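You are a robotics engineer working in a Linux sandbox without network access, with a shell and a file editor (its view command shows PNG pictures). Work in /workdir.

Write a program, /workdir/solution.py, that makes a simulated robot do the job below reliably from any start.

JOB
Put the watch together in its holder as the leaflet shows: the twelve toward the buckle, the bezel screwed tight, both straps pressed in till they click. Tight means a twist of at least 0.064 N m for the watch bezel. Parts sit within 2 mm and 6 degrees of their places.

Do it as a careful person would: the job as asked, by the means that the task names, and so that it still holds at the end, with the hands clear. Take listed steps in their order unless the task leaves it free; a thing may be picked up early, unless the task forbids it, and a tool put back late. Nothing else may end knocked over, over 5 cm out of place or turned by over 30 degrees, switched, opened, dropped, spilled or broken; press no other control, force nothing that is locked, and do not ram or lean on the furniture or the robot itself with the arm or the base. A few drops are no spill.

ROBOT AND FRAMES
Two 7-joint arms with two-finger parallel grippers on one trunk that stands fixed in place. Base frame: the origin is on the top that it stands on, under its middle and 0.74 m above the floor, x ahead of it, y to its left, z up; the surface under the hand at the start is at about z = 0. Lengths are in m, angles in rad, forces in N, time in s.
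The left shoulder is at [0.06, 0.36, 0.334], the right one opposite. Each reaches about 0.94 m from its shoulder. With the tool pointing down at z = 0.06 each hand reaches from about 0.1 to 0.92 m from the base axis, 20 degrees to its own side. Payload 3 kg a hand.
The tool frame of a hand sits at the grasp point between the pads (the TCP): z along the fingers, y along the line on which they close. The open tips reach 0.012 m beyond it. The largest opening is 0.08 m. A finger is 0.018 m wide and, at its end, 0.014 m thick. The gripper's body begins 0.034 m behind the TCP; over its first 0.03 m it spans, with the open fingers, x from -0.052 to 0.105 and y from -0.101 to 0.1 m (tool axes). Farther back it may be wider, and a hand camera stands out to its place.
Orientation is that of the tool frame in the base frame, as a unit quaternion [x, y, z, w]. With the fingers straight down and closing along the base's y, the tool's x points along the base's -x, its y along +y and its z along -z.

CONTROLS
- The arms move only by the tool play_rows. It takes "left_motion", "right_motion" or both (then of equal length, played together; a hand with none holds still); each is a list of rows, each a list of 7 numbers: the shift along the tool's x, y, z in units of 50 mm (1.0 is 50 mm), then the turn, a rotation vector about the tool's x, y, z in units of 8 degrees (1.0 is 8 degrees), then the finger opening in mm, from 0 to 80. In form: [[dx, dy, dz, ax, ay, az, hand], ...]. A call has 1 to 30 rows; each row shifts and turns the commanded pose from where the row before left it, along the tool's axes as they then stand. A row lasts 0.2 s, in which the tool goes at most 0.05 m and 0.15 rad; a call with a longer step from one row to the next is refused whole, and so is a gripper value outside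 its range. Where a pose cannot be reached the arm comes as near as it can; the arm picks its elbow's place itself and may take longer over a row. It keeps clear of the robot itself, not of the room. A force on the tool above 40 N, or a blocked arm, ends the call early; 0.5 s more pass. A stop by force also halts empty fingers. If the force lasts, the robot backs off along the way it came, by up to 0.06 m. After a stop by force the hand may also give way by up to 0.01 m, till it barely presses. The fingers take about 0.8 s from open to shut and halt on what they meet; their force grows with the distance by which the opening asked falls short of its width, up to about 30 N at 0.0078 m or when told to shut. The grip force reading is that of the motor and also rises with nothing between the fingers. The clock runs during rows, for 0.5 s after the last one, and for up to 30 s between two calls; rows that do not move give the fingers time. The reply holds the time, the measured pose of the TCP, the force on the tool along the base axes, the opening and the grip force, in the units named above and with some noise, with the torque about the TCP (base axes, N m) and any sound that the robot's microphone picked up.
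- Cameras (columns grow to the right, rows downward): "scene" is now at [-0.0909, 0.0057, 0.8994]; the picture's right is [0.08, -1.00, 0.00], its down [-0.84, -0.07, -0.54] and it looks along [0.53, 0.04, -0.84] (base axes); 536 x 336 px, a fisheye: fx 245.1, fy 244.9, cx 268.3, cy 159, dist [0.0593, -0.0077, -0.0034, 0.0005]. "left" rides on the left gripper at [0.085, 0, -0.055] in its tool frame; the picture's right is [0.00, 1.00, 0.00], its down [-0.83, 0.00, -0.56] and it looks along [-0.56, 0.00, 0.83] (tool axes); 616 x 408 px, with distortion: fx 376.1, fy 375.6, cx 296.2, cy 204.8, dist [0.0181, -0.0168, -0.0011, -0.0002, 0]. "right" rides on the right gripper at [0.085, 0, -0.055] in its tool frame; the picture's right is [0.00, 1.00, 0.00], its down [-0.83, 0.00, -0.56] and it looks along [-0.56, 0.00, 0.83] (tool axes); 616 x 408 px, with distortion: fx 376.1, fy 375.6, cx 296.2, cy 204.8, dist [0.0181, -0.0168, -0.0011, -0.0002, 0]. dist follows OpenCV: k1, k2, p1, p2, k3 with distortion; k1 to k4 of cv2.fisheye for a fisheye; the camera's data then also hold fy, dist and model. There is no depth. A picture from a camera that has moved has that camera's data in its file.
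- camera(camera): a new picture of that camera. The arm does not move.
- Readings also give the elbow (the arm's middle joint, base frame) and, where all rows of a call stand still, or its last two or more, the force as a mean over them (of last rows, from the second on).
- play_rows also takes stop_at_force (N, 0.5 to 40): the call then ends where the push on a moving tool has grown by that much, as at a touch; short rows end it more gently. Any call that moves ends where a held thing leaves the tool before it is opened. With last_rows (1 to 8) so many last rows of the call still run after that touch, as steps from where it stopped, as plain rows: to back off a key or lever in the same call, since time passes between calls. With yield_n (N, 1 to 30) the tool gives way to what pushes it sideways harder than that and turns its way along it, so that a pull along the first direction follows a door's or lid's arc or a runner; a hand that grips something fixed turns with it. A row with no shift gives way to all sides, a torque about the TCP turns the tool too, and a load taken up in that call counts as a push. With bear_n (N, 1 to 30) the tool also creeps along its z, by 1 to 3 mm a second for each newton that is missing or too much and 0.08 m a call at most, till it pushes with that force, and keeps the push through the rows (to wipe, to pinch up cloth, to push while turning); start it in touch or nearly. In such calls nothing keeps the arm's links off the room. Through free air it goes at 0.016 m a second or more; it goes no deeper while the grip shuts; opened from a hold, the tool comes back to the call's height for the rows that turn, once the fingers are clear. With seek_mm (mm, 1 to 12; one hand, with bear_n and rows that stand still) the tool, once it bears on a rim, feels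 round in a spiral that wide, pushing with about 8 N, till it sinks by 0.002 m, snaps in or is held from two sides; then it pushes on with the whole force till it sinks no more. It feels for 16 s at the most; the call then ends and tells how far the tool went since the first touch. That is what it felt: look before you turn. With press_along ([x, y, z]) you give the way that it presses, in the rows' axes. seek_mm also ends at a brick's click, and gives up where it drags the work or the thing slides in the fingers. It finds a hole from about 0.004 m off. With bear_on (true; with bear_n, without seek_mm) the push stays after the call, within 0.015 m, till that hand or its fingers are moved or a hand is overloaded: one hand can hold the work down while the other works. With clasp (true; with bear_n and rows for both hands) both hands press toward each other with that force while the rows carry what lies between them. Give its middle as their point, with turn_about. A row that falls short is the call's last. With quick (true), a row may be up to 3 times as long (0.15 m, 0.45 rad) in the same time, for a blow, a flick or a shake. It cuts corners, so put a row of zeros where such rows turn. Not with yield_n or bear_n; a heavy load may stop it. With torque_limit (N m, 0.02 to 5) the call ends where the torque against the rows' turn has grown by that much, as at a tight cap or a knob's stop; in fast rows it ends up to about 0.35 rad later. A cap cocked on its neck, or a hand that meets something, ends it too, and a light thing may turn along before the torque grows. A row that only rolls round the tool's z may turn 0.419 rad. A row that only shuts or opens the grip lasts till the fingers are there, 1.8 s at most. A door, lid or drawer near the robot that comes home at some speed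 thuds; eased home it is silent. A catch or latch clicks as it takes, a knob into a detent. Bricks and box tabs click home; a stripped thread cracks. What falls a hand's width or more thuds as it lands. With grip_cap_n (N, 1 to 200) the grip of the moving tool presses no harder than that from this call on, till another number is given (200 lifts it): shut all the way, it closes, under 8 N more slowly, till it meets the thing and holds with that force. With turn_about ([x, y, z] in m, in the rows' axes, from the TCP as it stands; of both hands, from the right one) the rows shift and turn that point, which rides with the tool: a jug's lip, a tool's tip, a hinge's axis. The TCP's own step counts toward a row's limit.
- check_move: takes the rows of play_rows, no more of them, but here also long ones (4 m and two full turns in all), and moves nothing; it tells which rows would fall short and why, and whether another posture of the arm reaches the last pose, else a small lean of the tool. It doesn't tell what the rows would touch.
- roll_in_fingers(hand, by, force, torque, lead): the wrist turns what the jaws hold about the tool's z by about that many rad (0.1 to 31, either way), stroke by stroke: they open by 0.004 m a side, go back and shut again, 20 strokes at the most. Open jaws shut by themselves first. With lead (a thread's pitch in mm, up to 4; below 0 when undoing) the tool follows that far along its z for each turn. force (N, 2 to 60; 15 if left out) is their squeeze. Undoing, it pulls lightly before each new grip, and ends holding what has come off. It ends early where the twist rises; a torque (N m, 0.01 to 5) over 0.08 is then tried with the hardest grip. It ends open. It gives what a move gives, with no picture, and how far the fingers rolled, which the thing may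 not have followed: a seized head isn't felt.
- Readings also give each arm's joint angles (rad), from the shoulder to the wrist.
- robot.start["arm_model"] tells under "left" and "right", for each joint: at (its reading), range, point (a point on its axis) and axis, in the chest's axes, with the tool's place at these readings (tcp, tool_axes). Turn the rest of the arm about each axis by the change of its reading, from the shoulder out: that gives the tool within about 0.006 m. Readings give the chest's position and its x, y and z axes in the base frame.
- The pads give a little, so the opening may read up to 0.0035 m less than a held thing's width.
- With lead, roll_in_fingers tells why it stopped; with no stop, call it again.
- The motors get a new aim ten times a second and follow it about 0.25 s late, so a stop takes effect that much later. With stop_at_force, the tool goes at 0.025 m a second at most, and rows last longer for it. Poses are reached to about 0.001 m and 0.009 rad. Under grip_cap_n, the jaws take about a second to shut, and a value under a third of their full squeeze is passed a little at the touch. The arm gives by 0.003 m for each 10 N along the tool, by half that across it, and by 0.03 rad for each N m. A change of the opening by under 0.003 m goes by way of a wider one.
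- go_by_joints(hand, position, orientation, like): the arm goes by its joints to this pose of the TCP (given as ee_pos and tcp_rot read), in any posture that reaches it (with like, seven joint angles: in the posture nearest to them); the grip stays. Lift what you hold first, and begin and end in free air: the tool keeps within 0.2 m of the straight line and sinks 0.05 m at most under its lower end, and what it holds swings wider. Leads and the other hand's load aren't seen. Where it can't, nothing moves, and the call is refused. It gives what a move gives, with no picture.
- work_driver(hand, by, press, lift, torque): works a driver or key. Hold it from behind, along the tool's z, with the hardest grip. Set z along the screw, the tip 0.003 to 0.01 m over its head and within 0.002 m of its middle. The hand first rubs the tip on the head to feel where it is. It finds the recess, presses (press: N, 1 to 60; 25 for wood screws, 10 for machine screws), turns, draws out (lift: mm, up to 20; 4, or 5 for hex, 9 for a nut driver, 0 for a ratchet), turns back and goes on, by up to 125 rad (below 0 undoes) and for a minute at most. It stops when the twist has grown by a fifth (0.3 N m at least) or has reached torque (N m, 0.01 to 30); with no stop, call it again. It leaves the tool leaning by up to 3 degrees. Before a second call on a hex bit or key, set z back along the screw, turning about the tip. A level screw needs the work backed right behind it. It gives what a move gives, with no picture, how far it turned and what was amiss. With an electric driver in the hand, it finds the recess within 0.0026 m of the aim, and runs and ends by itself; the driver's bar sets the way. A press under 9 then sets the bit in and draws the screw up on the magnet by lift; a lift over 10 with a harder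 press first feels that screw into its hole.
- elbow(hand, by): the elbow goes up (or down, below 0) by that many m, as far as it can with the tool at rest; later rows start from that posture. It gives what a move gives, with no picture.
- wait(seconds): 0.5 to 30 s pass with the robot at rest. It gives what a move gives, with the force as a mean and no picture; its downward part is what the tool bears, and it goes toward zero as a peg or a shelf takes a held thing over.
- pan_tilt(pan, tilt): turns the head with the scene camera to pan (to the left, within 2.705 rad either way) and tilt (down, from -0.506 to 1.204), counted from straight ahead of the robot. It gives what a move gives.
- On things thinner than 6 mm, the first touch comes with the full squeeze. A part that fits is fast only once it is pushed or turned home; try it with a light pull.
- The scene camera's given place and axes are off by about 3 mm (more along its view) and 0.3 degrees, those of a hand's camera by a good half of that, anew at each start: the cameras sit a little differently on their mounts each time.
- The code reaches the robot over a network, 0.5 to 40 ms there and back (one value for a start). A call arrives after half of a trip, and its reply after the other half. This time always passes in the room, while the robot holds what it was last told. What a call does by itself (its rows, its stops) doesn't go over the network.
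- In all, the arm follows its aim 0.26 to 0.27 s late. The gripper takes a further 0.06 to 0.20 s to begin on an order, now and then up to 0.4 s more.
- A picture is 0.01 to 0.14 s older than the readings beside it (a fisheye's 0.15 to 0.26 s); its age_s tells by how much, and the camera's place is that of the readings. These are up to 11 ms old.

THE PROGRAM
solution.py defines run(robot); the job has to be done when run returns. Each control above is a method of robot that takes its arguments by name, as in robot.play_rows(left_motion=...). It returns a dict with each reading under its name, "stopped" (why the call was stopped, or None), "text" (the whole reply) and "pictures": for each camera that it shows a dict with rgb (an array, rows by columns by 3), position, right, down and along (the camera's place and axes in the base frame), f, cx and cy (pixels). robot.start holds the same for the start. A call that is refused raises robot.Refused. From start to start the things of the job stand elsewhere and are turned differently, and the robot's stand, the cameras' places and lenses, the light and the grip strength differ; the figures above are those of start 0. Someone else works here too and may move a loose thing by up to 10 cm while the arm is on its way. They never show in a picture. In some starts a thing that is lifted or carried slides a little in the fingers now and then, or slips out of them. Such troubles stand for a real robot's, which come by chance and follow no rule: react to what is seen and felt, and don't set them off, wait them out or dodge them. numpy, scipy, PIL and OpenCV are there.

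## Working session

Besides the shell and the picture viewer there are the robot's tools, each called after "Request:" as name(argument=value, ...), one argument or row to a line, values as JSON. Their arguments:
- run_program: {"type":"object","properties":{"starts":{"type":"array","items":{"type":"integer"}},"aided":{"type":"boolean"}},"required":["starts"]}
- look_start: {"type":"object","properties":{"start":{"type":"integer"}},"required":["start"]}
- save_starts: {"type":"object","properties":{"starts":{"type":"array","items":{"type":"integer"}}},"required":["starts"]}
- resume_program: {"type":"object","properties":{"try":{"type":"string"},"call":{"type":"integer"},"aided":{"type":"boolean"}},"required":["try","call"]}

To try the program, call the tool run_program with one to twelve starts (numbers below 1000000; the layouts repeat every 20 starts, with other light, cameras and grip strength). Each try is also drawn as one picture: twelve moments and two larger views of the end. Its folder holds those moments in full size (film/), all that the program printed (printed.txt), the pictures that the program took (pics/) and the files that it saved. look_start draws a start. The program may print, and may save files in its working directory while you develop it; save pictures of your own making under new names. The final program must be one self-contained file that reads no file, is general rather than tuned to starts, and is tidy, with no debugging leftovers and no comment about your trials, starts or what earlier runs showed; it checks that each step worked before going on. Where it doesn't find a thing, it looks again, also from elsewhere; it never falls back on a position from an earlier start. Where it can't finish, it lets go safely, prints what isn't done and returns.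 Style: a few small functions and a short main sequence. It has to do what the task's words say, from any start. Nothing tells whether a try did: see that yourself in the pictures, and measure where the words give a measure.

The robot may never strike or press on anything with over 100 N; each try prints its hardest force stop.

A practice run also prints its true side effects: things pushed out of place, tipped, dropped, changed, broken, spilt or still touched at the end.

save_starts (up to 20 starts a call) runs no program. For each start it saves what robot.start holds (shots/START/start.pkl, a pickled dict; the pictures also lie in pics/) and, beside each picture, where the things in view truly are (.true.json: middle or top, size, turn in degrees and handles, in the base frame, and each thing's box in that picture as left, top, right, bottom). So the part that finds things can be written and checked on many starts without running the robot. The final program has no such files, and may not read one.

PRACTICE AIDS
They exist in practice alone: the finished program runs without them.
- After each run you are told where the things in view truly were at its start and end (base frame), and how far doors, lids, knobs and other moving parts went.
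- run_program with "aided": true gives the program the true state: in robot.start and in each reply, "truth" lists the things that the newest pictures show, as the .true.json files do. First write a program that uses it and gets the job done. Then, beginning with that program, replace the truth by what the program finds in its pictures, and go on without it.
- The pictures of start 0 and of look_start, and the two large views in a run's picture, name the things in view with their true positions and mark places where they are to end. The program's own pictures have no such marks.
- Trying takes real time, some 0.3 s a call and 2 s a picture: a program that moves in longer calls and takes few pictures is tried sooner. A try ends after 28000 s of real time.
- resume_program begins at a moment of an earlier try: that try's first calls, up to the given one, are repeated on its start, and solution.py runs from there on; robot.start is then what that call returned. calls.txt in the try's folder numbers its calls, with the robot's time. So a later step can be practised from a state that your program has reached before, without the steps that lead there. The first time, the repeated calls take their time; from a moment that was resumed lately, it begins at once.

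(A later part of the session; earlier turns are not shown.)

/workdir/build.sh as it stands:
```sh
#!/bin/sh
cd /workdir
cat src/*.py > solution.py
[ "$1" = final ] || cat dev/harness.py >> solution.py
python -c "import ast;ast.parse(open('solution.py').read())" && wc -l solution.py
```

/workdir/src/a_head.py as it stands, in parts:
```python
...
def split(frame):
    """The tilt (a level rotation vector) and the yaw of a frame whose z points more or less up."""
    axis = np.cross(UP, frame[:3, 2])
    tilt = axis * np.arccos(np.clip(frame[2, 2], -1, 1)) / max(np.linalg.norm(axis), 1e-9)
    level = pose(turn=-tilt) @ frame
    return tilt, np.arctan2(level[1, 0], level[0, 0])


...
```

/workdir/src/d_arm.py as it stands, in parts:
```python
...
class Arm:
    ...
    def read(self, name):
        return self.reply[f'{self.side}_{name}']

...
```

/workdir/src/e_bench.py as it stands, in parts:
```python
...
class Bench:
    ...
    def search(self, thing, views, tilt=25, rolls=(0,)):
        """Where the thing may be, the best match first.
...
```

Request:
run_program(
  starts=[80,83,94,84,99,88],
  aided=true,
)

```text
start 80: the program ran to its end; ended at 538 s after 345 calls; force stops 0; side effects: none; picture: runs/059_start80/film.png
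truly, at the start (base frame, m): watch movement middle [0.303, 0.1, 0.026], turned -115.0 degrees; watch bezel middle [0.243, -0.168, 0.027], turned -90.0 degrees; buckle strap middle [0.367, -0.113, 0.024], turned -90.0 degrees; long watch strap middle [0.367, 0.111, 0.023], turned -90.0 degrees; watch leaflet middle [0.549, -0.048, 0.133], turned -81.0 degrees; watch board middle [0.288, 0.0, 0.018], turned -90.0 degrees; open watch case middle [0.236, 0.0, 0.035], turned -90.0 degrees; pink polishing cloth middle [0.341, -0.484, 0.04]; cloth basket middle [0.423, -0.5, 0.04], turned -90.0 degrees
truly, at the end (base frame, m): movement spacer ring middle [0.243, 0.165, 0.025], turned -90.0 degrees; watch movement middle [0.303, 0.1, 0.026], turned -115.0 degrees; dial rim middle [0.303, -0.1, 0.024], turned -90.0 degrees; watch glass middle [0.313, 0.0, 0.024], turned -90.0 degrees; watch bezel middle [0.243, -0.168, 0.027], turned -90.0 degrees; buckle strap middle [0.238, -0.07, 0.034], turned -90.0 degrees; long watch strap middle [0.239, 0.078, 0.033], turned -91.0 degrees; open watch case middle [0.236, 0.0, 0.035], turned -90.0 degrees; watch board middle [0.288, 0.0, 0.018], turned -90.0 degrees; watch leaflet middle [0.549, -0.048, 0.133], turned -81.0 degrees
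DROP buckle strap -11.741033932497727
DROP long strap 8.928989793998598
[('buckle strap', True, True), ('long strap', True, True)]
calls 345 robot s 538 real s 894

start 83: the program ran to its end; ended at 450 s after 307 calls; force stops 0; side effects: none; picture: runs/059_start83/film.png
truly, at the start (base frame, m): watch movement middle [0.253, 0.2, 0.026], turned -115.0 degrees; watch bezel middle [0.193, -0.068, 0.027], turned -90.0 degrees; buckle strap middle [0.317, -0.013, 0.024], turned -90.0 degrees; long watch strap middle [0.317, 0.211, 0.023], turned -90.0 degrees; watch leaflet middle [0.473, 0.01, 0.133], turned -87.0 degrees
truly, at the end (base frame, m): movement spacer ring middle [0.193, 0.265, 0.025], turned -90.0 degrees; watch movement middle [0.253, 0.2, 0.026], turned -115.0 degrees; watch glass middle [0.263, 0.1, 0.024], turned -90.0 degrees; buckle strap middle [0.189, 0.03, 0.034], turned -90.0 degrees; long watch strap middle [0.188, 0.178, 0.033], turned -90.0 degrees; open watch case middle [0.186, 0.1, 0.035], turned -90.0 degrees; watch board middle [0.238, 0.1, 0.018], turned -90.0 degrees; watch leaflet middle [0.473, 0.01, 0.133], turned -87.0 degrees
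DROP buckle strap -10.405879745159755
DROP long strap 9.486481664110114
[('buckle strap', True, True), ('long strap', True, True)]
calls 307 robot s 450 real s 753

start 94: the program ran to its end; ended at 329 s after 219 calls; force stops 0; side effects: none; picture: runs/059_start94/film.png
truly, at the start (base frame, m): watch movement middle [0.303, 0.3, 0.026], turned -115.0 degrees; watch bezel middle [0.243, 0.032, 0.027], turned -90.0 degrees; buckle strap middle [0.367, 0.087, 0.024], turned -90.0 degrees; long watch strap middle [0.367, 0.311, 0.023], turned -90.0 degrees; watch leaflet middle [0.53, 0.145, 0.133], turned -86.0 degrees
truly, at the end (base frame, m): movement spacer ring middle [0.247, 0.365, 0.025], turned -90.0 degrees; watch movement middle [0.306, 0.3, 0.026], turned -115.0 degrees; watch glass middle [0.315, 0.199, 0.024], turned -90.0 degrees; buckle strap middle [0.24, 0.13, 0.034], turned -91.0 degrees; long watch strap middle [0.24, 0.278, 0.033], turned -90.0 degrees; open watch case middle [0.238, 0.199, 0.035], turned -90.0 degrees; watch board middle [0.29, 0.2, 0.018], turned -90.0 degrees; watch leaflet middle [0.53, 0.145, 0.133], turned -86.0 degrees
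DROP buckle strap 11.338564750060115
DROP long strap -7.9240294213304585
[('buckle strap', True, True), ('long strap', True, True)]
calls 219 robot s 329 real s 598

start 84: the program ran to its end; ended at 468 s after 340 calls; force stops 0; side effects: none; picture: runs/059_start84/film.png
truly, at the start (base frame, m): watch movement middle [0.203, 0.15, 0.026], turned -115.0 degrees; watch bezel middle [0.143, -0.118, 0.027], turned -90.0 degrees; buckle strap middle [0.267, -0.063, 0.024], turned -90.0 degrees; long watch strap middle [0.267, 0.161, 0.023], turned -90.0 degrees; watch leaflet middle [0.436, 0.111, 0.133], turned -83.0 degrees; watch board middle [0.188, 0.05, 0.018], turned -90.0 degrees; open watch case middle [0.136, 0.05, 0.035], turned -90.0 degrees
truly, at the end (base frame, m): watch movement middle [0.203, 0.15, 0.026], turned -115.0 degrees; dial rim middle [0.203, -0.05, 0.024], turned -90.0 degrees; watch glass middle [0.213, 0.05, 0.024], turned -90.0 degrees; watch bezel middle [0.143, -0.118, 0.027], turned -90.0 degrees; buckle strap middle [0.137, -0.019, 0.034], turned -91.0 degrees; long watch strap middle [0.137, 0.129, 0.033], turned -89.0 degrees; open watch case middle [0.136, 0.05, 0.035], turned -90.0 degrees; watch board middle [0.188, 0.05, 0.018], turned -90.0 degrees; watch leaflet middle [0.436, 0.111, 0.133], turned -83.0 degrees
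DROP buckle strap -8.904303946064644
DROP long strap 9.518999625316901
[('buckle strap', True, True), ('long strap', True, True)]
calls 340 robot s 468 real s 832

start 99: the program ran to its end; ended at 552 s after 365 calls; force stops 0; side effects: none; picture: runs/059_start99/film.png
truly, at the start (base frame, m): watch movement middle [0.253, 0.1, 0.026], turned -115.0 degrees; watch bezel middle [0.193, -0.168, 0.027], turned -90.0 degrees; buckle strap middle [0.317, -0.113, 0.024], turned -90.0 degrees; long watch strap middle [0.317, 0.111, 0.023], turned -90.0 degrees; watch leaflet middle [0.501, -0.047, 0.133], turned -98.0 degrees; purple display cloth middle [0.437, -0.548, 0.034]; cloth basket middle [0.373, -0.5, 0.04], turned -90.0 degrees; pink polishing cloth middle [0.291, -0.484, 0.04]; watch board middle [0.238, 0.0, 0.018], turned -90.0 degrees
truly, at the end (base frame, m): movement spacer ring middle [0.191, 0.165, 0.026], turned -36.0 degrees; watch movement middle [0.253, 0.1, 0.026], turned -115.0 degrees; dial rim middle [0.253, -0.1, 0.024], turned -90.0 degrees; watch glass middle [0.263, 0.0, 0.024], turned -90.0 degrees; watch bezel middle [0.193, -0.168, 0.027], turned -90.0 degrees; buckle strap middle [0.188, -0.069, 0.034], turned -89.0 degrees; long watch strap middle [0.187, 0.079, 0.033], turned -89.0 degrees; open watch case middle [0.186, 0.001, 0.035], turned -90.0 degrees; watch board middle [0.238, 0.0, 0.018], turned -90.0 degrees; watch leaflet middle [0.501, -0.047, 0.133], turned -98.0 degrees
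DROP buckle strap -7.783983517727498
DROP long strap -9.07788723494957
long strap: something is in the way of the fingers
long strap: it slipped out of the fingers
[('buckle strap', True, True), ('long strap', True, True)]
calls 365 robot s 552 real s 963

start 88: the program ran to its end; ended at 539 s after 357 calls; force stops 0; side effects: none; picture: runs/059_start88/film.png
truly, at the start (base frame, m): movement spacer ring middle [0.243, 0.265, 0.025], turned -90.0 degrees; watch movement middle [0.303, 0.2, 0.026], turned -115.0 degrees; watch bezel middle [0.243, -0.068, 0.027], turned -90.0 degrees; buckle strap middle [0.367, -0.013, 0.024], turned -90.0 degrees; long watch strap middle [0.367, 0.211, 0.023], turned -90.0 degrees; watch leaflet middle [0.552, 0.184, 0.133], turned -89.0 degrees
truly, at the end (base frame, m): movement spacer ring middle [0.239, 0.267, 0.025], turned -55.0 degrees; watch movement middle [0.302, 0.201, 0.026], turned -115.0 degrees; watch glass middle [0.311, 0.102, 0.024], turned -90.0 degrees; buckle strap middle [0.237, 0.032, 0.034], turned -90.0 degrees; long watch strap middle [0.236, 0.18, 0.033], turned -90.0 degrees; open watch case middle [0.235, 0.102, 0.035], turned -89.0 degrees; watch board middle [0.286, 0.102, 0.018], turned -90.0 degrees; watch leaflet middle [0.552, 0.184, 0.133], turned -89.0 degrees
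DROP buckle strap -7.962722292070619
DROP long strap -10.476170348009653
[('buckle strap', True, True), ('long strap', True, True)]
calls 357 robot s 539 real s 943
```

```bash
cd /workdir; for r in runs/059_*; do echo == $r; python - <<E
import re
L=open('$r/log.txt').read().split('\n')
last=None
for l in L:
    if 'truth' in l and 'strap' in l: last=l.split('truth')[1]
    if re.search(r'> (topple|drag|turn_over|coax|pick_up)|DROP|HEARD [^N]|40 N \(the reading H',l): print(l[:70].replace('play_rows stopped in row','') , '|', last if '> ' in l else '')
E
done | cut -c1-150
```

```text
== runs/059_start80
[ 20   57s] > pick_up buckle strap | None
[ 28   67s] DROP buckle strap -11.741033932497727 | 
[ 47   93s] > pick_up buckle strap |  buckle strap [208. -90.  12. -92. 179.]
[ 71  121s] > pick_up buckle strap |  buckle strap [238. -82.  34. -91. 178.]
[ 77  130s] > turn_over buckle strap |  buckle strap [239. -82.  43. -91. 179.]
[108  191s] > pick_up buckle strap |  buckle strap [238. -80.  34. -90.   1.]
[117  206s]      7 (left hand): TOUCH HEARD sn | 
[130  215s] > pick_up long strap |  buckle strap [238. -70.  34. -90.   1.]
[139  227s] DROP long strap 8.928989793998598 | 
[232  366s] > drag long strap |  long watch strap [224.  98.  19. -89.  67.]
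[249  394s] > drag long strap |  long watch strap [209.  98.  11. -91. 179.]
[266  420s] > pick_up long strap |  long watch strap [187. 100.  11. -84. 179.]
[290  447s] > pick_up long strap |  long watch strap [238.  90.  33. -90. 180.]
[297  458s] > turn_over long strap |  long watch strap [239.  90.  43. -89. 179.]
[328  516s] > pick_up long strap |  long watch strap [239.  90.  33. -90.   0.]
[337  531s]      8 (right hand): TOUCH HEARD s | 
== runs/059_start83
[ 20   57s] > pick_up buckle strap | None
[ 31   70s] DROP buckle strap -10.405879745159755 | 
[ 47   88s] > pick_up buckle strap |  buckle strap [165.  10.  12. -93. 179.]
[ 72  118s] > pick_up buckle strap |  buckle strap [189.  18.  34. -91. 179.]
[ 81  130s] > turn_over buckle strap |  buckle strap [188.  19.  44. -90. 179.]
[113  190s] > pick_up buckle strap |  buckle strap [188.  19.  33. -90.   0.]
[124  207s]      7 (right hand): TOUCH HEARD s | 
[137  217s] > pick_up long strap |  buckle strap [189.  30.  34. -90.   0.]
[145  228s] DROP long strap 9.486481664110114 | 
[167  250s] > drag long strap |  long watch strap [160. 197.  11. -89. 179.]
[191  276s] > pick_up long strap |  long watch strap [134. 199.  11. -83. 179.]
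[217  306s] > pick_up long strap |  long watch strap [186. 191.  33. -89. 178.]
[224  315s] > turn_over long strap |  long watch strap [186. 190.  42. -89. 179.]
[258  383s] > pick_up long strap |  long watch strap [ 316.    0.   23.   90.    0.]
[287  425s] > pick_up long strap |  long watch strap [187. 190.  33. -89.   0.]
[298  440s] > coax long strap |  long watch strap [188. 179.  37. -90.   1.]
[299  444s]      3 (right hand): it sank and b | 
== runs/059_start84
[ 21   58s] > pick_up buckle strap | None
[ 43   70s] DROP buckle strap -8.904303946064644 | 
[ 62   89s] > pick_up buckle strap |  buckle strap [109. -39.  12. -95. 179.]
[ 94  128s] > pick_up buckle strap |  buckle strap [139. -32.  33. -91. 179.]
[101  138s] > turn_over buckle strap |  buckle strap [139. -32.  43. -90. 179.]
[134  194s] > pick_up buckle strap |  buckle strap [138. -32.  34. -90.   1.]
[147  212s]      6 (right hand): TOUCH HEARD s | 
[160  222s] > pick_up long strap |  buckle strap [138. -20.  34. -90.   0.]
[169  233s] DROP long strap 9.518999625316901 | 
[185  252s] > drag long strap |  long watch strap [110. 147.  11. -87. 179.]
[201  278s] > pick_up long strap |  long watch strap [ 91. 148.  11. -80. 179.]
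[228  308s] > pick_up long strap |  long watch strap [138. 141.  32. -89. 179.]
[235  317s] > turn_over long strap |  long watch strap [138. 141.  43. -89. 179.]
[269  378s] > pick_up long strap |  long watch strap [268. -51.  23.  90.   0.]
[296  422s] > pick_up long strap |  long watch strap [137. 139.  33. -89.   0.]
[332  462s]      7 (right hand): TOUCH HEARD s | 
== runs/059_start88
[ 20   58s] > pick_up buckle strap | None
[ 28   68s] DROP buckle strap -7.962722292070619 | 
[ 45   87s] > pick_up buckle strap |  buckle strap [210.   9.  12. -91. 179.]
[ 71  117s] > pick_up buckle strap |  buckle strap [237.  17.  34. -90. 178.]
[ 77  126s] > turn_over buckle strap |  buckle strap [237.  17.  43. -90. 179.]
[109  186s] > pick_up buckle strap |  buckle strap [237.  18.  34. -90.   1.]
[119  202s]      6 (right hand): TOUCH HEARD s | 
[132  213s] > pick_up long strap |  buckle strap [238.  30.  34. -90.   0.]
[141  224s] DROP long strap -10.476170348009653 | 
[158  242s] > drag long strap |  long watch strap [262. 198.  11. -82. 179.]
[179  278s] > drag long strap |  long watch strap [271. 220.  11. -83. 179.]
[200  312s] > drag long strap |  long watch strap [273. 257.  11. -85. 179.]
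[220  339s] > drag long strap |  long watch strap [278. 265.  11. -86. 179.]
[240  366s] > pick_up long strap |  long watch strap [284. 275.  11. -87. 179.]
[266  396s] > pick_up long strap |  long watch strap [235. 192.  33. -90. 179.]
[274  407s] > turn_over long strap |  long watch strap [234. 192.  42. -90. 179.]
[313  478s] > pick_up long strap |  long watch strap [ 367.    2.   23.   90.    0.]
[339  517s] > pick_up long strap |  long watch strap [237. 193.  33. -89.   0.]
[349  533s]      7 (right hand): TOUCH HEARD s | 
== runs/059_start94
[ 20   59s] > pick_up buckle strap | None
[ 28   70s] DROP buckle strap 11.338564750060115 | 
[ 50  101s] > drag buckle strap |  buckle strap [272. 110.  12. -88. 179.]
[ 69  133s] > pick_up buckle strap |  buckle strap [275.  50.  12. -89. 179.]
[ 94  163s] > pick_up buckle strap |  buckle strap [238. 119.  34. -90. 179.]
[103  175s] > turn_over buckle strap |  buckle strap [238. 120.  43. -91. 179.]
[141  242s] > pick_up buckle strap |  buckle strap [238. 121.  34. -90.   1.]
[153  259s]      7 (right hand): TOUCH HEARD s | 
[166  269s] > pick_up long strap |  buckle strap [238. 129.  34. -91.   0.]
[175  280s] DROP long strap -7.9240294213304585 | 
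[198  301s] > pick_up long strap |  long watch strap [244. 297.  33. -89.   0.]
[210  319s] > coax long strap |  long watch strap [238. 278.  38. -90.   1.]
[211  324s]      3 (right hand): it sank and b | 
== runs/059_start99
[ 24   67s] > pick_up buckle strap | None
[ 33   78s] DROP buckle strap -7.783983517727498 | 
[ 49   96s] > pick_up buckle strap |  buckle strap [161. -90.  12. -95. 179.]
[ 74  125s] > pick_up buckle strap |  buckle strap [188. -82.  33. -89. 179.]
[ 82  136s] > turn_over buckle strap |  buckle strap [188. -82.  43. -89. 179.]
[115  197s] > pick_up buckle strap |  buckle strap [187. -82.  33. -90.   0.]
[125  212s]      6 (left hand): TOUCH HEARD sn | 
[141  229s] > pick_up long strap |  buckle strap [189. -70.  34. -89.   0.]
[150  241s] DROP long strap -9.07788723494957 | 
[166  258s] > drag long strap |  long watch strap [213.  95.  11. -90. 179.]
[184  291s] > pick_up long strap |  long watch strap [220. 119.  11. -88. 179.]
[200  305s] > drag long strap |  long watch strap [220. 119.  11. -88. 179.]
[218  337s] > drag long strap |  long watch strap [225. 142.  11. -89. 179.]
[235  367s] > drag long strap |  long watch strap [227. 163.  11. -89. 179.]
[251  393s] > pick_up long strap |  long watch strap [234. 173.  11. -90. 179.]
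[278  426s] > pick_up long strap |  long watch strap [237. 184.  11. -93. 179.]
[304  456s] > pick_up long strap |  long watch strap [188.  90.  33. -90. 180.]
[311  467s] > turn_over long strap |  long watch strap [189.  90.  42. -90. 179.]
[347  531s] > pick_up long strap |  long watch strap [187.  90.  33. -90.   1.]
[357  546s]      7 (right hand): TOUCH HEARD s | 
```

```bash
cd /workdir; ./build.sh
```

```text
1160 solution.py
```

Request:
run_program(
  starts=[200,201,202,203,204,205,206,207,208,209,210,211],
  aided=true,
)

```text
start 200: the program ran to its end; ended at 479 s after 344 calls; force stops 0; side effects: none; picture: runs/060_start200/film.png
truly, at the start (base frame, m): watch movement middle [0.303, 0.1, 0.026], turned -115.0 degrees; watch bezel middle [0.243, -0.168, 0.027], turned -90.0 degrees; buckle strap middle [0.367, -0.113, 0.024], turned -90.0 degrees; long watch strap middle [0.367, 0.111, 0.023], turned -90.0 degrees; watch leaflet middle [0.549, -0.047, 0.133], turned -81.0 degrees; cloth basket middle [0.423, -0.5, 0.04], turned -90.0 degrees; pink polishing cloth middle [0.341, -0.484, 0.04]; purple display cloth middle [0.487, -0.548, 0.034]; yellow dusting cloth middle [0.353, -0.583, 0.045]; watch board middle [0.288, 0.0, 0.018], turned -90.0 degrees
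truly, at the end (base frame, m): watch movement middle [0.238, 0.0, 0.034], turned -90.0 degrees; dial rim middle [0.238, 0.0, 0.038], turned -90.0 degrees; watch glass middle [0.238, 0.001, 0.04], turned -93.0 degrees; watch bezel middle [0.238, 0.0, 0.04], turned -91.0 degrees; buckle strap middle [0.237, -0.07, 0.034], turned -91.0 degrees; long watch strap middle [0.238, 0.078, 0.033], turned -90.0 degrees
The watch is together.
calls 344 robot s 479 real s 940

start 201: the program ran to its end; ended at 470 s after 338 calls; force stops 0; side effects: none; picture: runs/060_start201/film.png
truly, at the start (base frame, m): watch movement middle [0.303, 0.1, 0.026], turned -115.0 degrees; watch bezel middle [0.243, -0.168, 0.027], turned -90.0 degrees; buckle strap middle [0.367, -0.113, 0.024], turned -90.0 degrees; long watch strap middle [0.367, 0.111, 0.023], turned -90.0 degrees; watch leaflet middle [0.527, -0.091, 0.133], turned -89.0 degrees; cloth basket middle [0.423, -0.5, 0.04], turned -90.0 degrees; purple display cloth middle [0.487, -0.548, 0.034]; pink polishing cloth middle [0.341, -0.484, 0.04]
truly, at the end (base frame, m): watch movement middle [0.238, 0.0, 0.034], turned -90.0 degrees; dial rim middle [0.239, 0.0, 0.038], turned -91.0 degrees; watch glass middle [0.238, 0.0, 0.04], turned -97.0 degrees; watch bezel middle [0.238, 0.001, 0.04], turned -92.0 degrees; buckle strap middle [0.238, -0.069, 0.034], turned -90.0 degrees; long watch strap middle [0.239, 0.079, 0.033], turned -90.0 degrees
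The watch is together.
calls 338 robot s 470 real s 936

start 202: the program ran to its end; ended at 862 s after 584 calls; force stops 1, the hardest at 40 N; side effects: none; picture: runs/060_start202/film.png
truly, at the start (base frame, m): watch movement middle [0.303, 0.1, 0.026], turned -115.0 degrees; watch bezel middle [0.243, -0.168, 0.027], turned -90.0 degrees; buckle strap middle [0.367, -0.113, 0.024], turned -90.0 degrees; long watch strap middle [0.367, 0.111, 0.023], turned -90.0 degrees; watch leaflet middle [0.539, 0.043, 0.133], turned -91.0 degrees; cloth basket middle [0.423, -0.5, 0.04], turned -90.0 degrees; pink polishing cloth middle [0.341, -0.484, 0.04]; purple display cloth middle [0.487, -0.548, 0.034]
truly, at the end (base frame, m): watch movement middle [0.238, -0.001, 0.034], turned -90.0 degrees; dial rim middle [0.238, -0.001, 0.038], turned -91.0 degrees; watch glass middle [0.238, -0.001, 0.04], turned -91.0 degrees; watch bezel middle [0.238, -0.001, 0.04], turned -91.0 degrees; buckle strap middle [0.356, -0.103, 0.019], turned -90.0 degrees; long watch strap middle [0.367, 0.111, 0.023], turned -90.0 degrees
Stopped: the buckle strap could not be fitted.
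Not done: buckle strap, long strap.
calls 584 robot s 862 real s 1413

start 203: the program ran to its end; ended at 475 s after 346 calls; force stops 0; side effects: none; picture: runs/060_start203/film.png
truly, at the start (base frame, m): watch movement middle [0.253, 0.2, 0.026], turned -115.0 degrees; watch bezel middle [0.193, -0.068, 0.027], turned -90.0 degrees; buckle strap middle [0.317, -0.013, 0.024], turned -90.0 degrees; long watch strap middle [0.317, 0.211, 0.023], turned -90.0 degrees; watch leaflet middle [0.473, 0.01, 0.133], turned -87.0 degrees; watch board middle [0.238, 0.1, 0.018], turned -90.0 degrees; open watch case middle [0.186, 0.1, 0.035], turned -90.0 degrees
truly, at the end (base frame, m): watch bezel middle [0.188, 0.101, 0.04], turned -89.0 degrees; buckle strap middle [0.188, 0.031, 0.034], turned -90.0 degrees; long watch strap middle [0.189, 0.179, 0.033], turned -91.0 degrees
The watch is together.
calls 346 robot s 475 real s 933

start 204: the program ran to its end; ended at 1419 s after 969 calls; force stops 0; side effects: none; picture: runs/060_start204/film.png
truly, at the start (base frame, m): watch movement middle [0.203, 0.15, 0.026], turned -115.0 degrees; watch bezel middle [0.143, -0.118, 0.027], turned -90.0 degrees; buckle strap middle [0.267, -0.063, 0.024], turned -90.0 degrees; long watch strap middle [0.267, 0.161, 0.023], turned -90.0 degrees; watch leaflet middle [0.436, 0.111, 0.133], turned -83.0 degrees
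truly, at the end (base frame, m): watch bezel middle [0.138, 0.047, 0.04], turned 142.0 degrees; buckle strap middle [0.137, -0.023, 0.034], turned -91.0 degrees; long watch strap middle [0.138, 0.125, 0.033], turned -90.0 degrees
dial rim: it slipped out of the fingers
bezel: it slipped out of the fingers
bezel: it slipped out of the fingers
bezel: it slipped out of the fingers
The watch is together.
calls 969 robot s 1419 real s 2100

start 205: the program ran to its end; ended at 545 s after 406 calls; force stops 0; side effects: none; picture: runs/060_start205/film.png
truly, at the start (base frame, m): watch movement middle [0.203, 0.15, 0.026], turned -115.0 degrees; watch bezel middle [0.143, -0.118, 0.027], turned -90.0 degrees; buckle strap middle [0.267, -0.063, 0.024], turned -90.0 degrees; long watch strap middle [0.267, 0.161, 0.023], turned -90.0 degrees; watch leaflet middle [0.451, 0.04, 0.133], turned -99.0 degrees; watch board middle [0.188, 0.05, 0.018], turned -90.0 degrees; open watch case middle [0.136, 0.05, 0.035], turned -90.0 degrees
truly, at the end (base frame, m): watch movement middle [0.138, 0.05, 0.034], turned -88.0 degrees; dial rim middle [0.138, 0.051, 0.038], turned -89.0 degrees; watch glass middle [0.138, 0.05, 0.04], turned -88.0 degrees; watch bezel middle [0.138, 0.05, 0.04], turned -90.0 degrees; buckle strap middle [0.137, -0.02, 0.034], turned -91.0 degrees; long watch strap middle [0.139, 0.128, 0.033], turned -91.0 degrees
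The watch is together.
calls 406 robot s 545 real s 1016

start 206: the program ran to its end; ended at 477 s after 360 calls; force stops 0; side effects: none; picture: runs/060_start206/film.png
truly, at the start (base frame, m): watch movement middle [0.253, 0.15, 0.026], turned -115.0 degrees; watch bezel middle [0.193, -0.118, 0.027], turned -90.0 degrees; buckle strap middle [0.317, -0.063, 0.024], turned -90.0 degrees; long watch strap middle [0.317, 0.161, 0.023], turned -90.0 degrees; watch leaflet middle [0.524, 0.062, 0.133], turned -89.0 degrees
truly, at the end (base frame, m): watch movement middle [0.188, 0.05, 0.034], turned -89.0 degrees; dial rim middle [0.188, 0.05, 0.038], turned -90.0 degrees; watch glass middle [0.188, 0.049, 0.04], turned -88.0 degrees; watch bezel middle [0.188, 0.049, 0.04], turned -90.0 degrees; buckle strap middle [0.188, -0.021, 0.034], turned -90.0 degrees; long watch strap middle [0.188, 0.127, 0.033], turned -90.0 degrees
The watch is together.
calls 360 robot s 478 real s 926

start 207: the program ran to its end; ended at 431 s after 312 calls; force stops 0; side effects: none; picture: runs/060_start207/film.png
truly, at the start (base frame, m): watch movement middle [0.303, 0.1, 0.026], turned -115.0 degrees; watch bezel middle [0.243, -0.168, 0.027], turned -90.0 degrees; buckle strap middle [0.367, -0.113, 0.024], turned -90.0 degrees; long watch strap middle [0.367, 0.111, 0.023], turned -90.0 degrees; watch leaflet middle [0.553, 0.072, 0.133], turned -87.0 degrees; watch board middle [0.288, 0.0, 0.018], turned -90.0 degrees; open watch case middle [0.236, 0.0, 0.035], turned -90.0 degrees; cloth basket middle [0.423, -0.5, 0.04], turned -90.0 degrees; purple display cloth middle [0.487, -0.548, 0.034];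 pink polishing cloth middle [0.341, -0.484, 0.04]
truly, at the end (base frame, m): watch movement middle [0.238, 0.0, 0.034], turned -92.0 degrees; dial rim middle [0.238, 0.0, 0.038], turned -92.0 degrees; watch glass middle [0.238, 0.0, 0.04], turned -91.0 degrees; watch bezel middle [0.238, 0.0, 0.04], turned -91.0 degrees; buckle strap middle [0.238, -0.07, 0.034], turned -90.0 degrees; long watch strap middle [0.239, 0.078, 0.033], turned -91.0 degrees
The watch is together.
calls 312 robot s 432 real s 889

start 208: the program ran to its end; ended at 862 s after 574 calls; force stops 0; side effects: none; picture: runs/060_start208/film.png
truly, at the start (base frame, m): movement spacer ring middle [0.243, 0.265, 0.025], turned -90.0 degrees; watch movement middle [0.303, 0.2, 0.026], turned -115.0 degrees; watch bezel middle [0.243, -0.068, 0.027], turned -90.0 degrees; buckle strap middle [0.367, -0.013, 0.024], turned -90.0 degrees; long watch strap middle [0.367, 0.211, 0.023], turned -90.0 degrees; watch leaflet middle [0.552, 0.184, 0.133], turned -89.0 degrees
truly, at the end (base frame, m): watch bezel middle [0.238, 0.099, 0.04], turned -91.0 degrees; buckle strap middle [0.353, -0.004, 0.018], turned -90.0 degrees; long watch strap middle [0.367, 0.211, 0.023], turned -90.0 degrees
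Stopped: the buckle strap could not be fitted.
Not done: buckle strap, long strap.
calls 574 robot s 862 real s 1396

start 209: the program ran to its end; ended at 446 s after 320 calls; force stops 0; side effects: none; picture: runs/060_start209/film.png
truly, at the start (base frame, m): watch movement middle [0.303, 0.15, 0.026], turned -115.0 degrees; watch bezel middle [0.243, -0.118, 0.027], turned -90.0 degrees; buckle strap middle [0.367, -0.063, 0.024], turned -90.0 degrees; long watch strap middle [0.367, 0.161, 0.023], turned -90.0 degrees; watch leaflet middle [0.583, 0.055, 0.133], turned -90.0 degrees; watch board middle [0.288, 0.05, 0.018], turned -90.0 degrees; open watch case middle [0.236, 0.05, 0.035], turned -90.0 degrees
truly, at the end (base frame, m): watch movement middle [0.238, 0.049, 0.034], turned -90.0 degrees; dial rim middle [0.238, 0.049, 0.038], turned -91.0 degrees; watch glass middle [0.238, 0.049, 0.04], turned -92.0 degrees; watch bezel middle [0.238, 0.049, 0.04], turned -91.0 degrees; buckle strap middle [0.237, -0.021, 0.034], turned -91.0 degrees; long watch strap middle [0.239, 0.127, 0.033], turned -91.0 degrees
The watch is together.
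calls 320 robot s 446 real s 896

start 210: the program ran to its end; ended at 445 s after 326 calls; force stops 0; side effects: none; picture: runs/060_start210/film.png
truly, at the start (base frame, m): watch movement middle [0.303, 0.25, 0.026], turned -115.0 degrees; watch bezel middle [0.243, -0.018, 0.027], turned -90.0 degrees; buckle strap middle [0.367, 0.037, 0.024], turned -90.0 degrees; long watch strap middle [0.367, 0.261, 0.023], turned -90.0 degrees; watch leaflet middle [0.558, 0.08, 0.133], turned -83.0 degrees; open watch case middle [0.236, 0.15, 0.035], turned -90.0 degrees; watch board middle [0.288, 0.15, 0.018], turned -90.0 degrees
truly, at the end (base frame, m): watch movement middle [0.238, 0.151, 0.034], turned -90.0 degrees; watch bezel middle [0.238, 0.151, 0.04], turned -90.0 degrees; buckle strap middle [0.238, 0.081, 0.034], turned -90.0 degrees; long watch strap middle [0.237, 0.229, 0.033], turned -89.0 degrees
The watch is together.
calls 326 robot s 445 real s 886

start 211: the program ran to its end; ended at 475 s after 353 calls; force stops 0; side effects: none; picture: runs/060_start211/film.png
truly, at the start (base frame, m): watch movement middle [0.303, 0.2, 0.026], turned -115.0 degrees; watch bezel middle [0.243, -0.068, 0.027], turned -90.0 degrees; buckle strap middle [0.367, -0.013, 0.024], turned -90.0 degrees; long watch strap middle [0.367, 0.211, 0.023], turned -90.0 degrees; watch leaflet middle [0.569, 0.206, 0.133], turned -94.0 degrees; watch board middle [0.288, 0.1, 0.018], turned -90.0 degrees; open watch case middle [0.236, 0.1, 0.035], turned -90.0 degrees; cloth basket middle [0.423, -0.4, 0.04], turned -90.0 degrees
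truly, at the end (base frame, m): watch bezel middle [0.238, 0.101, 0.04], turned -90.0 degrees; buckle strap middle [0.238, 0.031, 0.034], turned -90.0 degrees; long watch strap middle [0.239, 0.179, 0.033], turned -91.0 degrees
The watch is together.
calls 353 robot s 475 real s 957
```

```bash
cd /workdir; for r in 202 208; do n=$(grep -n "looks_seated bezel" runs/060_start$r/log.txt | tail -1 | cut -d: -f1); sed -n "$((n+3)),$((n+45))p" runs/060_start$r/log.txt | grep -v CHECK | cut -c1-200; echo; done
```

```text
[224  334s] < looks_seated True
[229  337s]   fit BUCKLE_STRAP [367.1 -67.8  20.4  -0.4  -0.1 -89.9] q=0.91 moved [-0.2 -0.1  0.6] [ 0.6 -0.6 -0. ] q0=0.87
[229  337s] > drag buckle strap
[230  337s] > way_out buckle strap
[230  337s] < way_out [ 0.  0.] [-5.  5.] [-10.  10.] [-20.  10.]
[233  344s]     settle left 2 calls, err [-0.3  0.1  0.6] at [ 367.5 -115.1   75.4    0.1    0.1   -0. ] 
[234  348s]     play_rows stopped in row 21 (left hand): TOUCH HEARD None [ 365.9 -114.9   38.4] [-0.2, -0.6, 0.1] [-0.02, 0.05, 0.01] 0.0 [ 1.   0.6  0.   2.1 -0.   0.4  1. ]
[234  348s]     feel left 1 calls, err [  1.3   0.3 -26.7] at [ 365.9 -114.9   38.4    0.    -0.     0. ] True
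[235  352s]         truth buckle strap [ 355. -103.   19.  -90.   46.]
[236  353s] > is_clicked buckle strap
[242  359s]   fit CASE [238.   -0.2  41.1   0.    0.  -90.9] q=0.90 moved [-0.1  0.2  0.4] [ 0.   0.  -0.1] q0=0.89
[242  359s]   fit BUCKLE_STRAP [233.9 -24.5  28.5  -1.9   2.3 -89.8] q=0.24 moved [-3.7  0.7 -2.6] [-1.9  2.3  1.1] q0=0.04
[242  359s] < is_clicked False
[247  362s]   fit BUCKLE_STRAP [354.7 -57.8  16.7  -2.4 -15.2 -90.1] q=0.53 moved [-2.4  5.1 -3.7] [ -2.3 -15.2  -0.3] q0=0.03
[247  362s]   fit BUCKLE_STRAP [357.2 -58.3  15.6  -0.7 -43.2 -89.8] q=0.85 moved [ 0.2  4.5 -4.8] [ -0.7 -43.2   0. ] q0=0.03
[247  362s] > drag buckle strap
[248  362s] > way_out buckle strap
[248  362s] < way_out [ 0.  0.] [-10.  -0.] [-15.  -5.] [-15. -15.] [-19.9 -20.1]
[251  369s]     settle left 2 calls, err [ 0.6  0.1  0.7] at [ 345.9 -105.6   75.3    0.1    0.1   -0. ] 
[252  374s]     play_rows stopped in row 23 (left hand): TOUCH HEARD None [ 345.6 -106.8   34. ] [0.1, -0.1, -0.2] [0.0, -0.03, 0.0] 0.0 [ 1.   0.5 -0.   2.2  0.   0.4  1. ]
[252  374s]     feel left 1 calls, err [  0.9  -1.1 -21.9] at [ 345.6 -106.8   34.     0.2    0.1    0.5] True
[254  380s] > is_clicked buckle strap
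[260  386s]   fit CASE [238.1  -0.2  41.3   0.    0.  -90.8] q=0.88 moved [ 0.1  0.   0.2] [ 0.  0.  0.] q0=0.89
[260  386s]   fit BUCKLE_STRAP [233.4 -24.2  29.3  -0.1   2.2 -88.9] q=0.25 moved [-4.3  1.  -2. ] [-0.1  2.2  2. ] q0=0.06
[260  386s] < is_clicked False
[265  390s]   fit BUCKLE_STRAP [353.8 -59.5  16.2  -1.1  -0.8 -90.4] q=0.38 moved [ 6.5  8.9  0.7] [-1.1 -0.8 -0.5] q0=-0.00
[265  390s]   fit BUCKLE_STRAP [356.7 -58.   16.5  -0.3 -43.6 -89.9] q=0.85 moved [  9.5  10.4   1. ] [ -0.3 -43.6  -0. ] q0=-0.00
[265  390s] > drag buckle strap
[266  390s] > way_out buckle strap
[266  390s] < way_out [ 0.  0.] [-10.  -0.]
[268  395s]     settle left 1 calls, err [ 0.8 -0.3  0.5] at [ 345.3 -105.7   75.5    0.    -0.     0. ] 
[269  400s]     play_rows stopped in row 23 (left hand): TOUCH HEARD None [ 345.4 -105.9   33.8] [-0.3, -1.1, 0.9] [-0.01, 0.0, 0.01] 0.0 [ 1.1  0.5 -0.1  2.2  0.1  0.4  1. ]
[269  400s]     feel left 1 calls, err [  0.7  -0.5 -21.5] at [ 345.4 -105.9   33.8    0.    -0.     0. ] True
[271  404s] > is_clicked buckle strap
[277  410s]   fit CASE [238.   -0.1  40.9   0.    0.  -90.6] q=0.89 moved [-0.   0.1 -0.4] [ 0.   0.   0.2] q0=0.84
[277  410s]   fit BUCKLE_STRAP [233.3 -23.9  29.3   0.2   0.8 -89. ] q=0.24 moved [-4.4  1.2 -1.6] [ 0.2  0.8  1.6] q0=0.06
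[277  410s] < is_clicked False
[282  414s]   fit BUCKLE_STRAP [354.6 -57.4  17.5  -1.7 -15.6 -90.2] q=0.56 moved [ 5.3  0.5  0.9] [ -1.7 -15.6  -0.4] q0=0.15
[282  414s]   fit BUCKLE_STRAP [357.  -58.1  15.6  -0.7 -43.1 -89.9] q=0.84 moved [ 7.8 -0.1 -0.9] [ -0.7 -43.1  -0. ] q0=0.15
[282  414s] > drag buckle strap
[283  414s] > way_out buckle strap
[283  414s] < way_out [ 0.  0.] [-10.  -0.] [-15.  -5.] [-15. -15.] [-20. -20.]
[288  423s]     settle left 4 calls, err [ 0.4 -0.  -0.1] at [ 345.9 -105.5   76.1   -0.1   -0.2    0.5] 

[220  321s] < looks_seated True
[225  326s]   fit BUCKLE_STRAP [366.6  32.6  20.5   0.7  -0.  -89.8] q=0.95 moved [-0.3 -0.1 -0.8] [ 1.7 -0.5  0.1] q0=0.79
[225  326s] > drag buckle strap
[226  326s] > way_out buckle strap
[226  326s] < way_out [ 0.  0.] [-5.  5.] [-10.  10.] [-20.    9.9]
[228  331s]     settle right 1 calls, err [ 0.7  0.3  0.6] at [366.1 -14.6  75.4  -0.2  -0.2   0.5] 
[229  336s]     play_rows stopped in row 21 (right hand): TOUCH HEARD None [367.6 -14.7  38.7] [0.0, 0.7, 0.8] [0.02, -0.02, 0.0] 0.0 [ 0.9  0.4 -0.   2.5  0.   0.3  0.8]
[229  336s]     feel right 1 calls, err [ -0.8   0.2 -26.4] at [367.6 -14.7  38.7  -0.2  -0.2   0.5] True
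[230  339s]         truth buckle strap [353.  -3.  18. -90.  39.]
[231  340s] > is_clicked buckle strap
[237  346s]   fit CASE [237.8  99.3  41.    0.    0.  -91. ] q=0.87 moved [-0.1 -0.1 -0.3] [ 0.   0.  -0.2] q0=0.85
[237  346s]   fit BUCKLE_STRAP [234.1  74.4  25.9  -3.4   1.7 -89.1] q=0.22 moved [-3.3  0.1 -5.1] [-3.4  1.7  1.8] q0=0.02
[237  346s] < is_clicked False
[242  350s]   fit BUCKLE_STRAP [352.9  41.5  16.3  -0.7 -19.5 -90. ] q=0.64 moved [-3.7  4.  -4.2] [ -0.7 -19.5  -0.2] q0=0.20
[242  350s]   fit BUCKLE_STRAP [354.2  42.4  15.2   0.2 -38.2 -89.5] q=0.92 moved [-2.4  4.8 -5.3] [  0.1 -38.2   0.3] q0=0.20
[242  350s] > drag buckle strap
[243  350s] > way_out buckle strap
[243  350s] < way_out [ 0.  0.] [-10.   -0.1] [-15.   -5.1] [-14.9 -15.1] [-14.8 -25.1]
[244  355s]     settle right 0 calls, err [ 0.4  0.7  0.4] at [343.7  -4.4  75.6   0.   -0.1   0.3] 
[245  360s]     play_rows stopped in row 24 (right hand): TOUCH HEARD None [342.3  -4.8  31.9] [-1.3, 0.0, 1.1] [-0.01, 0.01, 0.01] 0.0 [ 0.9  0.4 -0.   2.5 -0.   0.2  0.9]
[245  360s]     feel right 1 calls, err [  1.8   0.3 -19.9] at [342.3  -4.8  31.9  -0.1  -0.1   0.5] True
[247  367s] > is_clicked buckle strap
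[253  372s]   fit CASE [237.6  99.2  40.9   0.    0.  -91. ] q=0.86 moved [-0.1 -0.1 -0. ] [ 0.  0. -0.] q0=0.86
[253  372s]   fit BUCKLE_STRAP [233.9  74.   25.5  -3.6   0.8 -88.8] q=0.22 moved [-3.2 -0.2 -5.5] [-3.6  0.9  2.3] q0=0.03
[253  372s] < is_clicked False
[258  377s]   fit BUCKLE_STRAP [351.6  25.8  17.7   0.6 -12.4 -89.2] q=0.40 moved [ 7.3 -4.   2.5] [  0.5 -12.4   0.3] q0=-0.02
[258  377s]   fit BUCKLE_STRAP [353.9  41.9  15.4  -0.1 -38.  -89.6] q=0.91 moved [  9.6  12.1   0.3] [ -0.  -38.   -0.1] q0=-0.02
[258  377s] > drag buckle strap
[259  377s] > way_out buckle strap
[259  377s] < way_out [ 0.  0.] [-10.   -0.1] [-15.   -5.1] [-14.9 -15.1]
[263  384s]     settle right 3 calls, err [-0.6 -0.   0. ] at [348.3  -5.6  76.    0.1   0.2   0.5] 
[264  389s]     play_rows stopped in row 23 (right hand): TOUCH HEARD None [347.9  -5.   36.9] [0.6, 0.2, 1.3] [-0.03, 0.03, 0.01] 0.0 [ 0.9  0.4  0.   2.5 -0.   0.2  0.9]
[264  389s]     feel right 1 calls, err [ -0.2   0.6 -25. ] at [347.9  -5.   36.9   0.1  -0.3   0.5] True
[266  394s] > is_clicked buckle strap
[272  400s]   fit CASE [237.6  99.2  41.4   0.    0.  -90.9] q=0.86 moved [-0.  -0.1  0.4] [ 0.   0.   0.1] q0=0.86
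[272  400s]   fit BUCKLE_STRAP [233.9  73.6  26.9  -2.8   0.6 -89.7] q=0.22 moved [-3.4 -0.6 -4.5] [-2.8  0.6  1.2] q0=0.03
[272  400s] < is_clicked False
[277  404s]   fit BUCKLE_STRAP [352.1  41.   17.3  -0.4 -16.8 -90. ] q=0.63 moved [ 8.1  6.7  1.9] [ -0.3 -16.8  -0.4] q0=0.01
[277  404s]   fit BUCKLE_STRAP [353.8  41.9  15.4  -0.  -37.9 -89.5] q=0.92 moved [ 9.9  7.6 -0. ] [ -0.1 -37.9   0.1] q0=0.01
[277  404s] > drag buckle strap
[278  404s] > way_out buckle strap
[278  404s] < way_out [ 0.  0.] [-10.   -0.1] [-15.   -5.1] [-14.9 -15.1]
[280  410s]     settle right 1 calls, err [-0.8 -0.4  0.2] at [348.5  -6.   75.8  -0.2   0.3   0.5] 
```

```bash
cd /workdir; grep -v CHECK runs/060_start204/log.txt | grep "> \|truth watch bezel\|truth dial\|left the tool\|torque grew\|< [fl]" | grep -v "search\|TEXT\|way_out\|survey" | cut -c1-170 | head -170
```

```text
[  5    7s] > come
[ 25   63s] > pick_up spacer ring
[ 31   72s] > drop_in spacer ring
[ 39   83s] > looks_seated spacer ring
[ 45   86s] < looks_seated True
[ 50   90s] > pick_up movement
[ 57  100s] > drop_in movement
[ 67  112s] > looks_seated movement
[ 73  116s] < looks_seated True
[ 78  120s] > pick_up dial rim
[ 85  130s]         truth dial rim [203. -50.  26. -90.   5.]
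[ 86  132s]         truth dial rim [203. -49.  36. -90.   5.]
[ 86  132s] > drop_in dial rim
[ 87  133s]     play_rows stopped in row 3 (right hand): the held thing left the tool HEARD None [201.8 -48.1  59.2] [0.5, 0.1, -0.1] [0.01, 0.0, 0.01] 0.0245 [ 0.6  0.2 
[ 87  133s]         truth dial rim [212. -52.  42. -91.  90.]
[ 89  135s] > looks_seated dial rim
[ 95  139s] < looks_seated False
[113  170s] > come
[121  185s] > come
[137  204s] > nudge dial rim
[158  237s] > looks_seated dial rim
[163  241s] < looks_seated False
[176  266s] > come
[184  281s] > come
[200  300s] > nudge dial rim
[223  335s] > looks_seated dial rim
[228  338s] < looks_seated False
[241  364s] > come
[249  380s] > come
[260  394s] > nudge dial rim
[279  426s] > looks_seated dial rim
[284  429s] < looks_seated False
[297  454s] > come
[305  470s] > come
[321  488s] > nudge dial rim
[339  518s] > looks_seated dial rim
[344  522s] < looks_seated False
[363  557s] > come
[371  572s] > come
[382  587s] > nudge dial rim
[399  616s] > looks_seated dial rim
[404  620s] < looks_seated False
[417  645s] > come
[425  661s] > come
[441  680s] > nudge dial rim
[458  709s] > looks_seated dial rim
[463  713s] < looks_seated False
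[476  739s] > come
[484  754s] > come
[500  773s] > nudge dial rim
[531  816s] > looks_seated dial rim
[536  819s] < looks_seated False
[555  855s] > come
[563  870s] > come
[571  885s] > come
[582  894s] > nudge dial rim
[603  925s] > looks_seated dial rim
[611  929s] < looks_seated False
[614  936s] > come
[630  955s] > pick_up dial rim
[636  966s]         truth dial rim [212. -52.  52. -90.  90.]
[636  966s] > lay_flat dial rim
[636  966s] > lay_down
[637  967s]         truth dial rim [212. -52.  70. -90.  90.]
[638  968s]         truth dial rim [215.   1.  70. -90.  90.]
[639  974s]         truth dial rim [215.   1.  27. -90.  90.]
[641  976s]         truth dial rim [235.   1.  10. -92. 180.]
[641  976s]         truth watch bezel [ 133. -124.   24.  -87.   31.]
[641  976s] > looks_seated dial rim
[647  982s] < looks_seated False
[652  986s] > pick_up dial rim
[659  998s]         truth dial rim [236.   1.  11. -93. 178.]
[660  999s]         truth dial rim [236.   2.  22. -93. 178.]
[660  999s] > drop_in dial rim
[661 1000s]         truth dial rim [235.   1.  65. -93. 178.]
[662 1003s]         truth dial rim [ 138.   47.   66. -100.  177.]
[664 1004s]         truth dial rim [ 138.   46.   52. -100.  177.]
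[665 1006s]         truth dial rim [ 137.   46.   47. -100.  177.]
[666 1007s]         truth dial rim [ 137.   47.   44. -100.  177.]
[667 1008s]         truth dial rim [ 138.   47.   38. -100.  180.]
[668 1009s] > looks_seated dial rim
[674 1013s] < looks_seated True
[679 1017s] > pick_up glass
[686 1028s] > drop_in glass
[694 1038s] > feels_seated glass
[706 1050s] < feels_seated True
[708 1055s] > come
[714 1061s] > pick_up bezel
[723 1077s]         truth watch bezel [ 134. -123.   26.  -82.   31.]
[724 1078s]         truth watch bezel [ 127. -122.   23.  -75.   26.]
[724 1078s] > lay_flat bezel
[724 1078s] > lay_down
[738 1096s] > pick_up bezel
[744 1106s]         truth watch bezel [ 126. -122.   24.  -74.   29.]
[745 1108s]         truth watch bezel [ 127. -121.   34.  -74.   29.]
[745 1108s] > lay_flat bezel
[745 1108s] > lay_down
[746 1109s]         truth watch bezel [ 126. -122.   67.  -74.   29.]
[747 1112s]         truth watch bezel [220.  -4.  68. -74.  29.]
[748 1118s]         truth watch bezel [221.  -3.  16. -71.   9.]
[749 1119s]         truth dial rim [ 137.   49.   38. -100.  180.]
[749 1119s]         truth watch bezel [221.  -2.  13. -71.   0.]
[750 1121s]         truth dial rim [ 136.   51.   38. -100.  180.]
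[756 1126s] > pick_up bezel
[758 1132s] > come
[766 1146s]     play_rows stopped in row 5 (right hand): the held thing left the tool HEARD None [220.8  -0.7  31.9] [0.0, 0.5, 0.9] [0.05, 0.0, 0.02] 0.0292 [ 1.1  0.3  
[774 1152s] > pick_up bezel
[783 1165s]         truth watch bezel [221.   0.  23. -71.   0.]
[783 1165s] > screw_on bezel
[784 1166s]         truth watch bezel [221.  -1.  64. -71.   0.]
[785 1169s]     play_rows stopped in row 8 (right hand): the held thing left the tool HEARD None [ 138.4   47.7   76. ] [-0.3, 0.1, -0.3] [-0.01, 0.0, -0.01] 0.0263 [ 1.2
[785 1169s]         truth watch bezel [136.  47.  43. -71.  10.]
[786 1170s] > tighten bezel
[792 1179s]         truth watch bezel [136.  47.  44. -72.   8.]
[793 1184s]         truth dial rim [138.  49.  38. -91. 180.]
[793 1184s]         truth watch bezel [ 139.   49.   43.  144.    4.]
[794 1185s]         truth watch bezel [ 138.   49.   42.  144.    0.]
[799 1199s]         truth watch bezel [ 138.   48.   42.    7.    1.]
[803 1211s]         truth watch bezel [ 138.   47.   41. -128.    0.]
[811 1228s]         truth watch bezel [ 138.   47.   41.   92.    0.]
[816 1237s]         truth dial rim [137.  47.  38. -91. 179.]
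[817 1242s]         truth watch bezel [138.  47.  41. -47.   0.]
[821 1255s]         truth watch bezel [ 138.   47.   40.  172.    0.]
[825 1265s]     play_rows stopped in row 5 (right hand): the torque grew by the amount asked HEARD None [ 137.7   46.3   52.3] [0.1, 0.5, 0.4] [-0.03, 0.0, 0.01] 0.0462 [
[825 1265s]         truth watch bezel [ 138.   47.   40.  144.    0.]
[826 1267s]         truth watch bezel [ 138.   47.   40.  142.    0.]
[835 1278s]     play_rows stopped in row 3 (right hand): the torque grew by the amount asked HEARD None [ 137.8   47.    51.3] [0.6, 0.1, -0.1] [-0.03, -0.01, 0.01] 0.046
[835 1278s]         truth dial rim [137.  47.  38. -89. 180.]
[835 1278s]         truth watch bezel [ 138.   47.   40.  145.    0.]
[836 1280s]         truth watch bezel [ 138.   47.   40.  142.    0.]
[838 1282s] > looks_seated bezel
[844 1286s] < looks_seated True
[849 1290s] > pick_up buckle strap
[868 1302s] > press_in buckle strap
[868 1302s] > lay_out buckle strap
[869 1302s] > lay_down
[875 1314s] > is_clicked buckle strap
[889 1322s] > pick_up buckle strap
[896 1332s] > press_in buckle strap
[909 1347s] > is_clicked buckle strap
[920 1355s] > pick_up long strap
[928 1366s] > press_in long strap
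[928 1366s] > lay_out long strap
[929 1366s] > lay_down
[934 1377s] > is_clicked long strap
[945 1384s] > pick_up long strap
[952 1394s] > press_in long strap
[957 1401s] > coax long strap
[961 1407s] > is_clicked long strap
```

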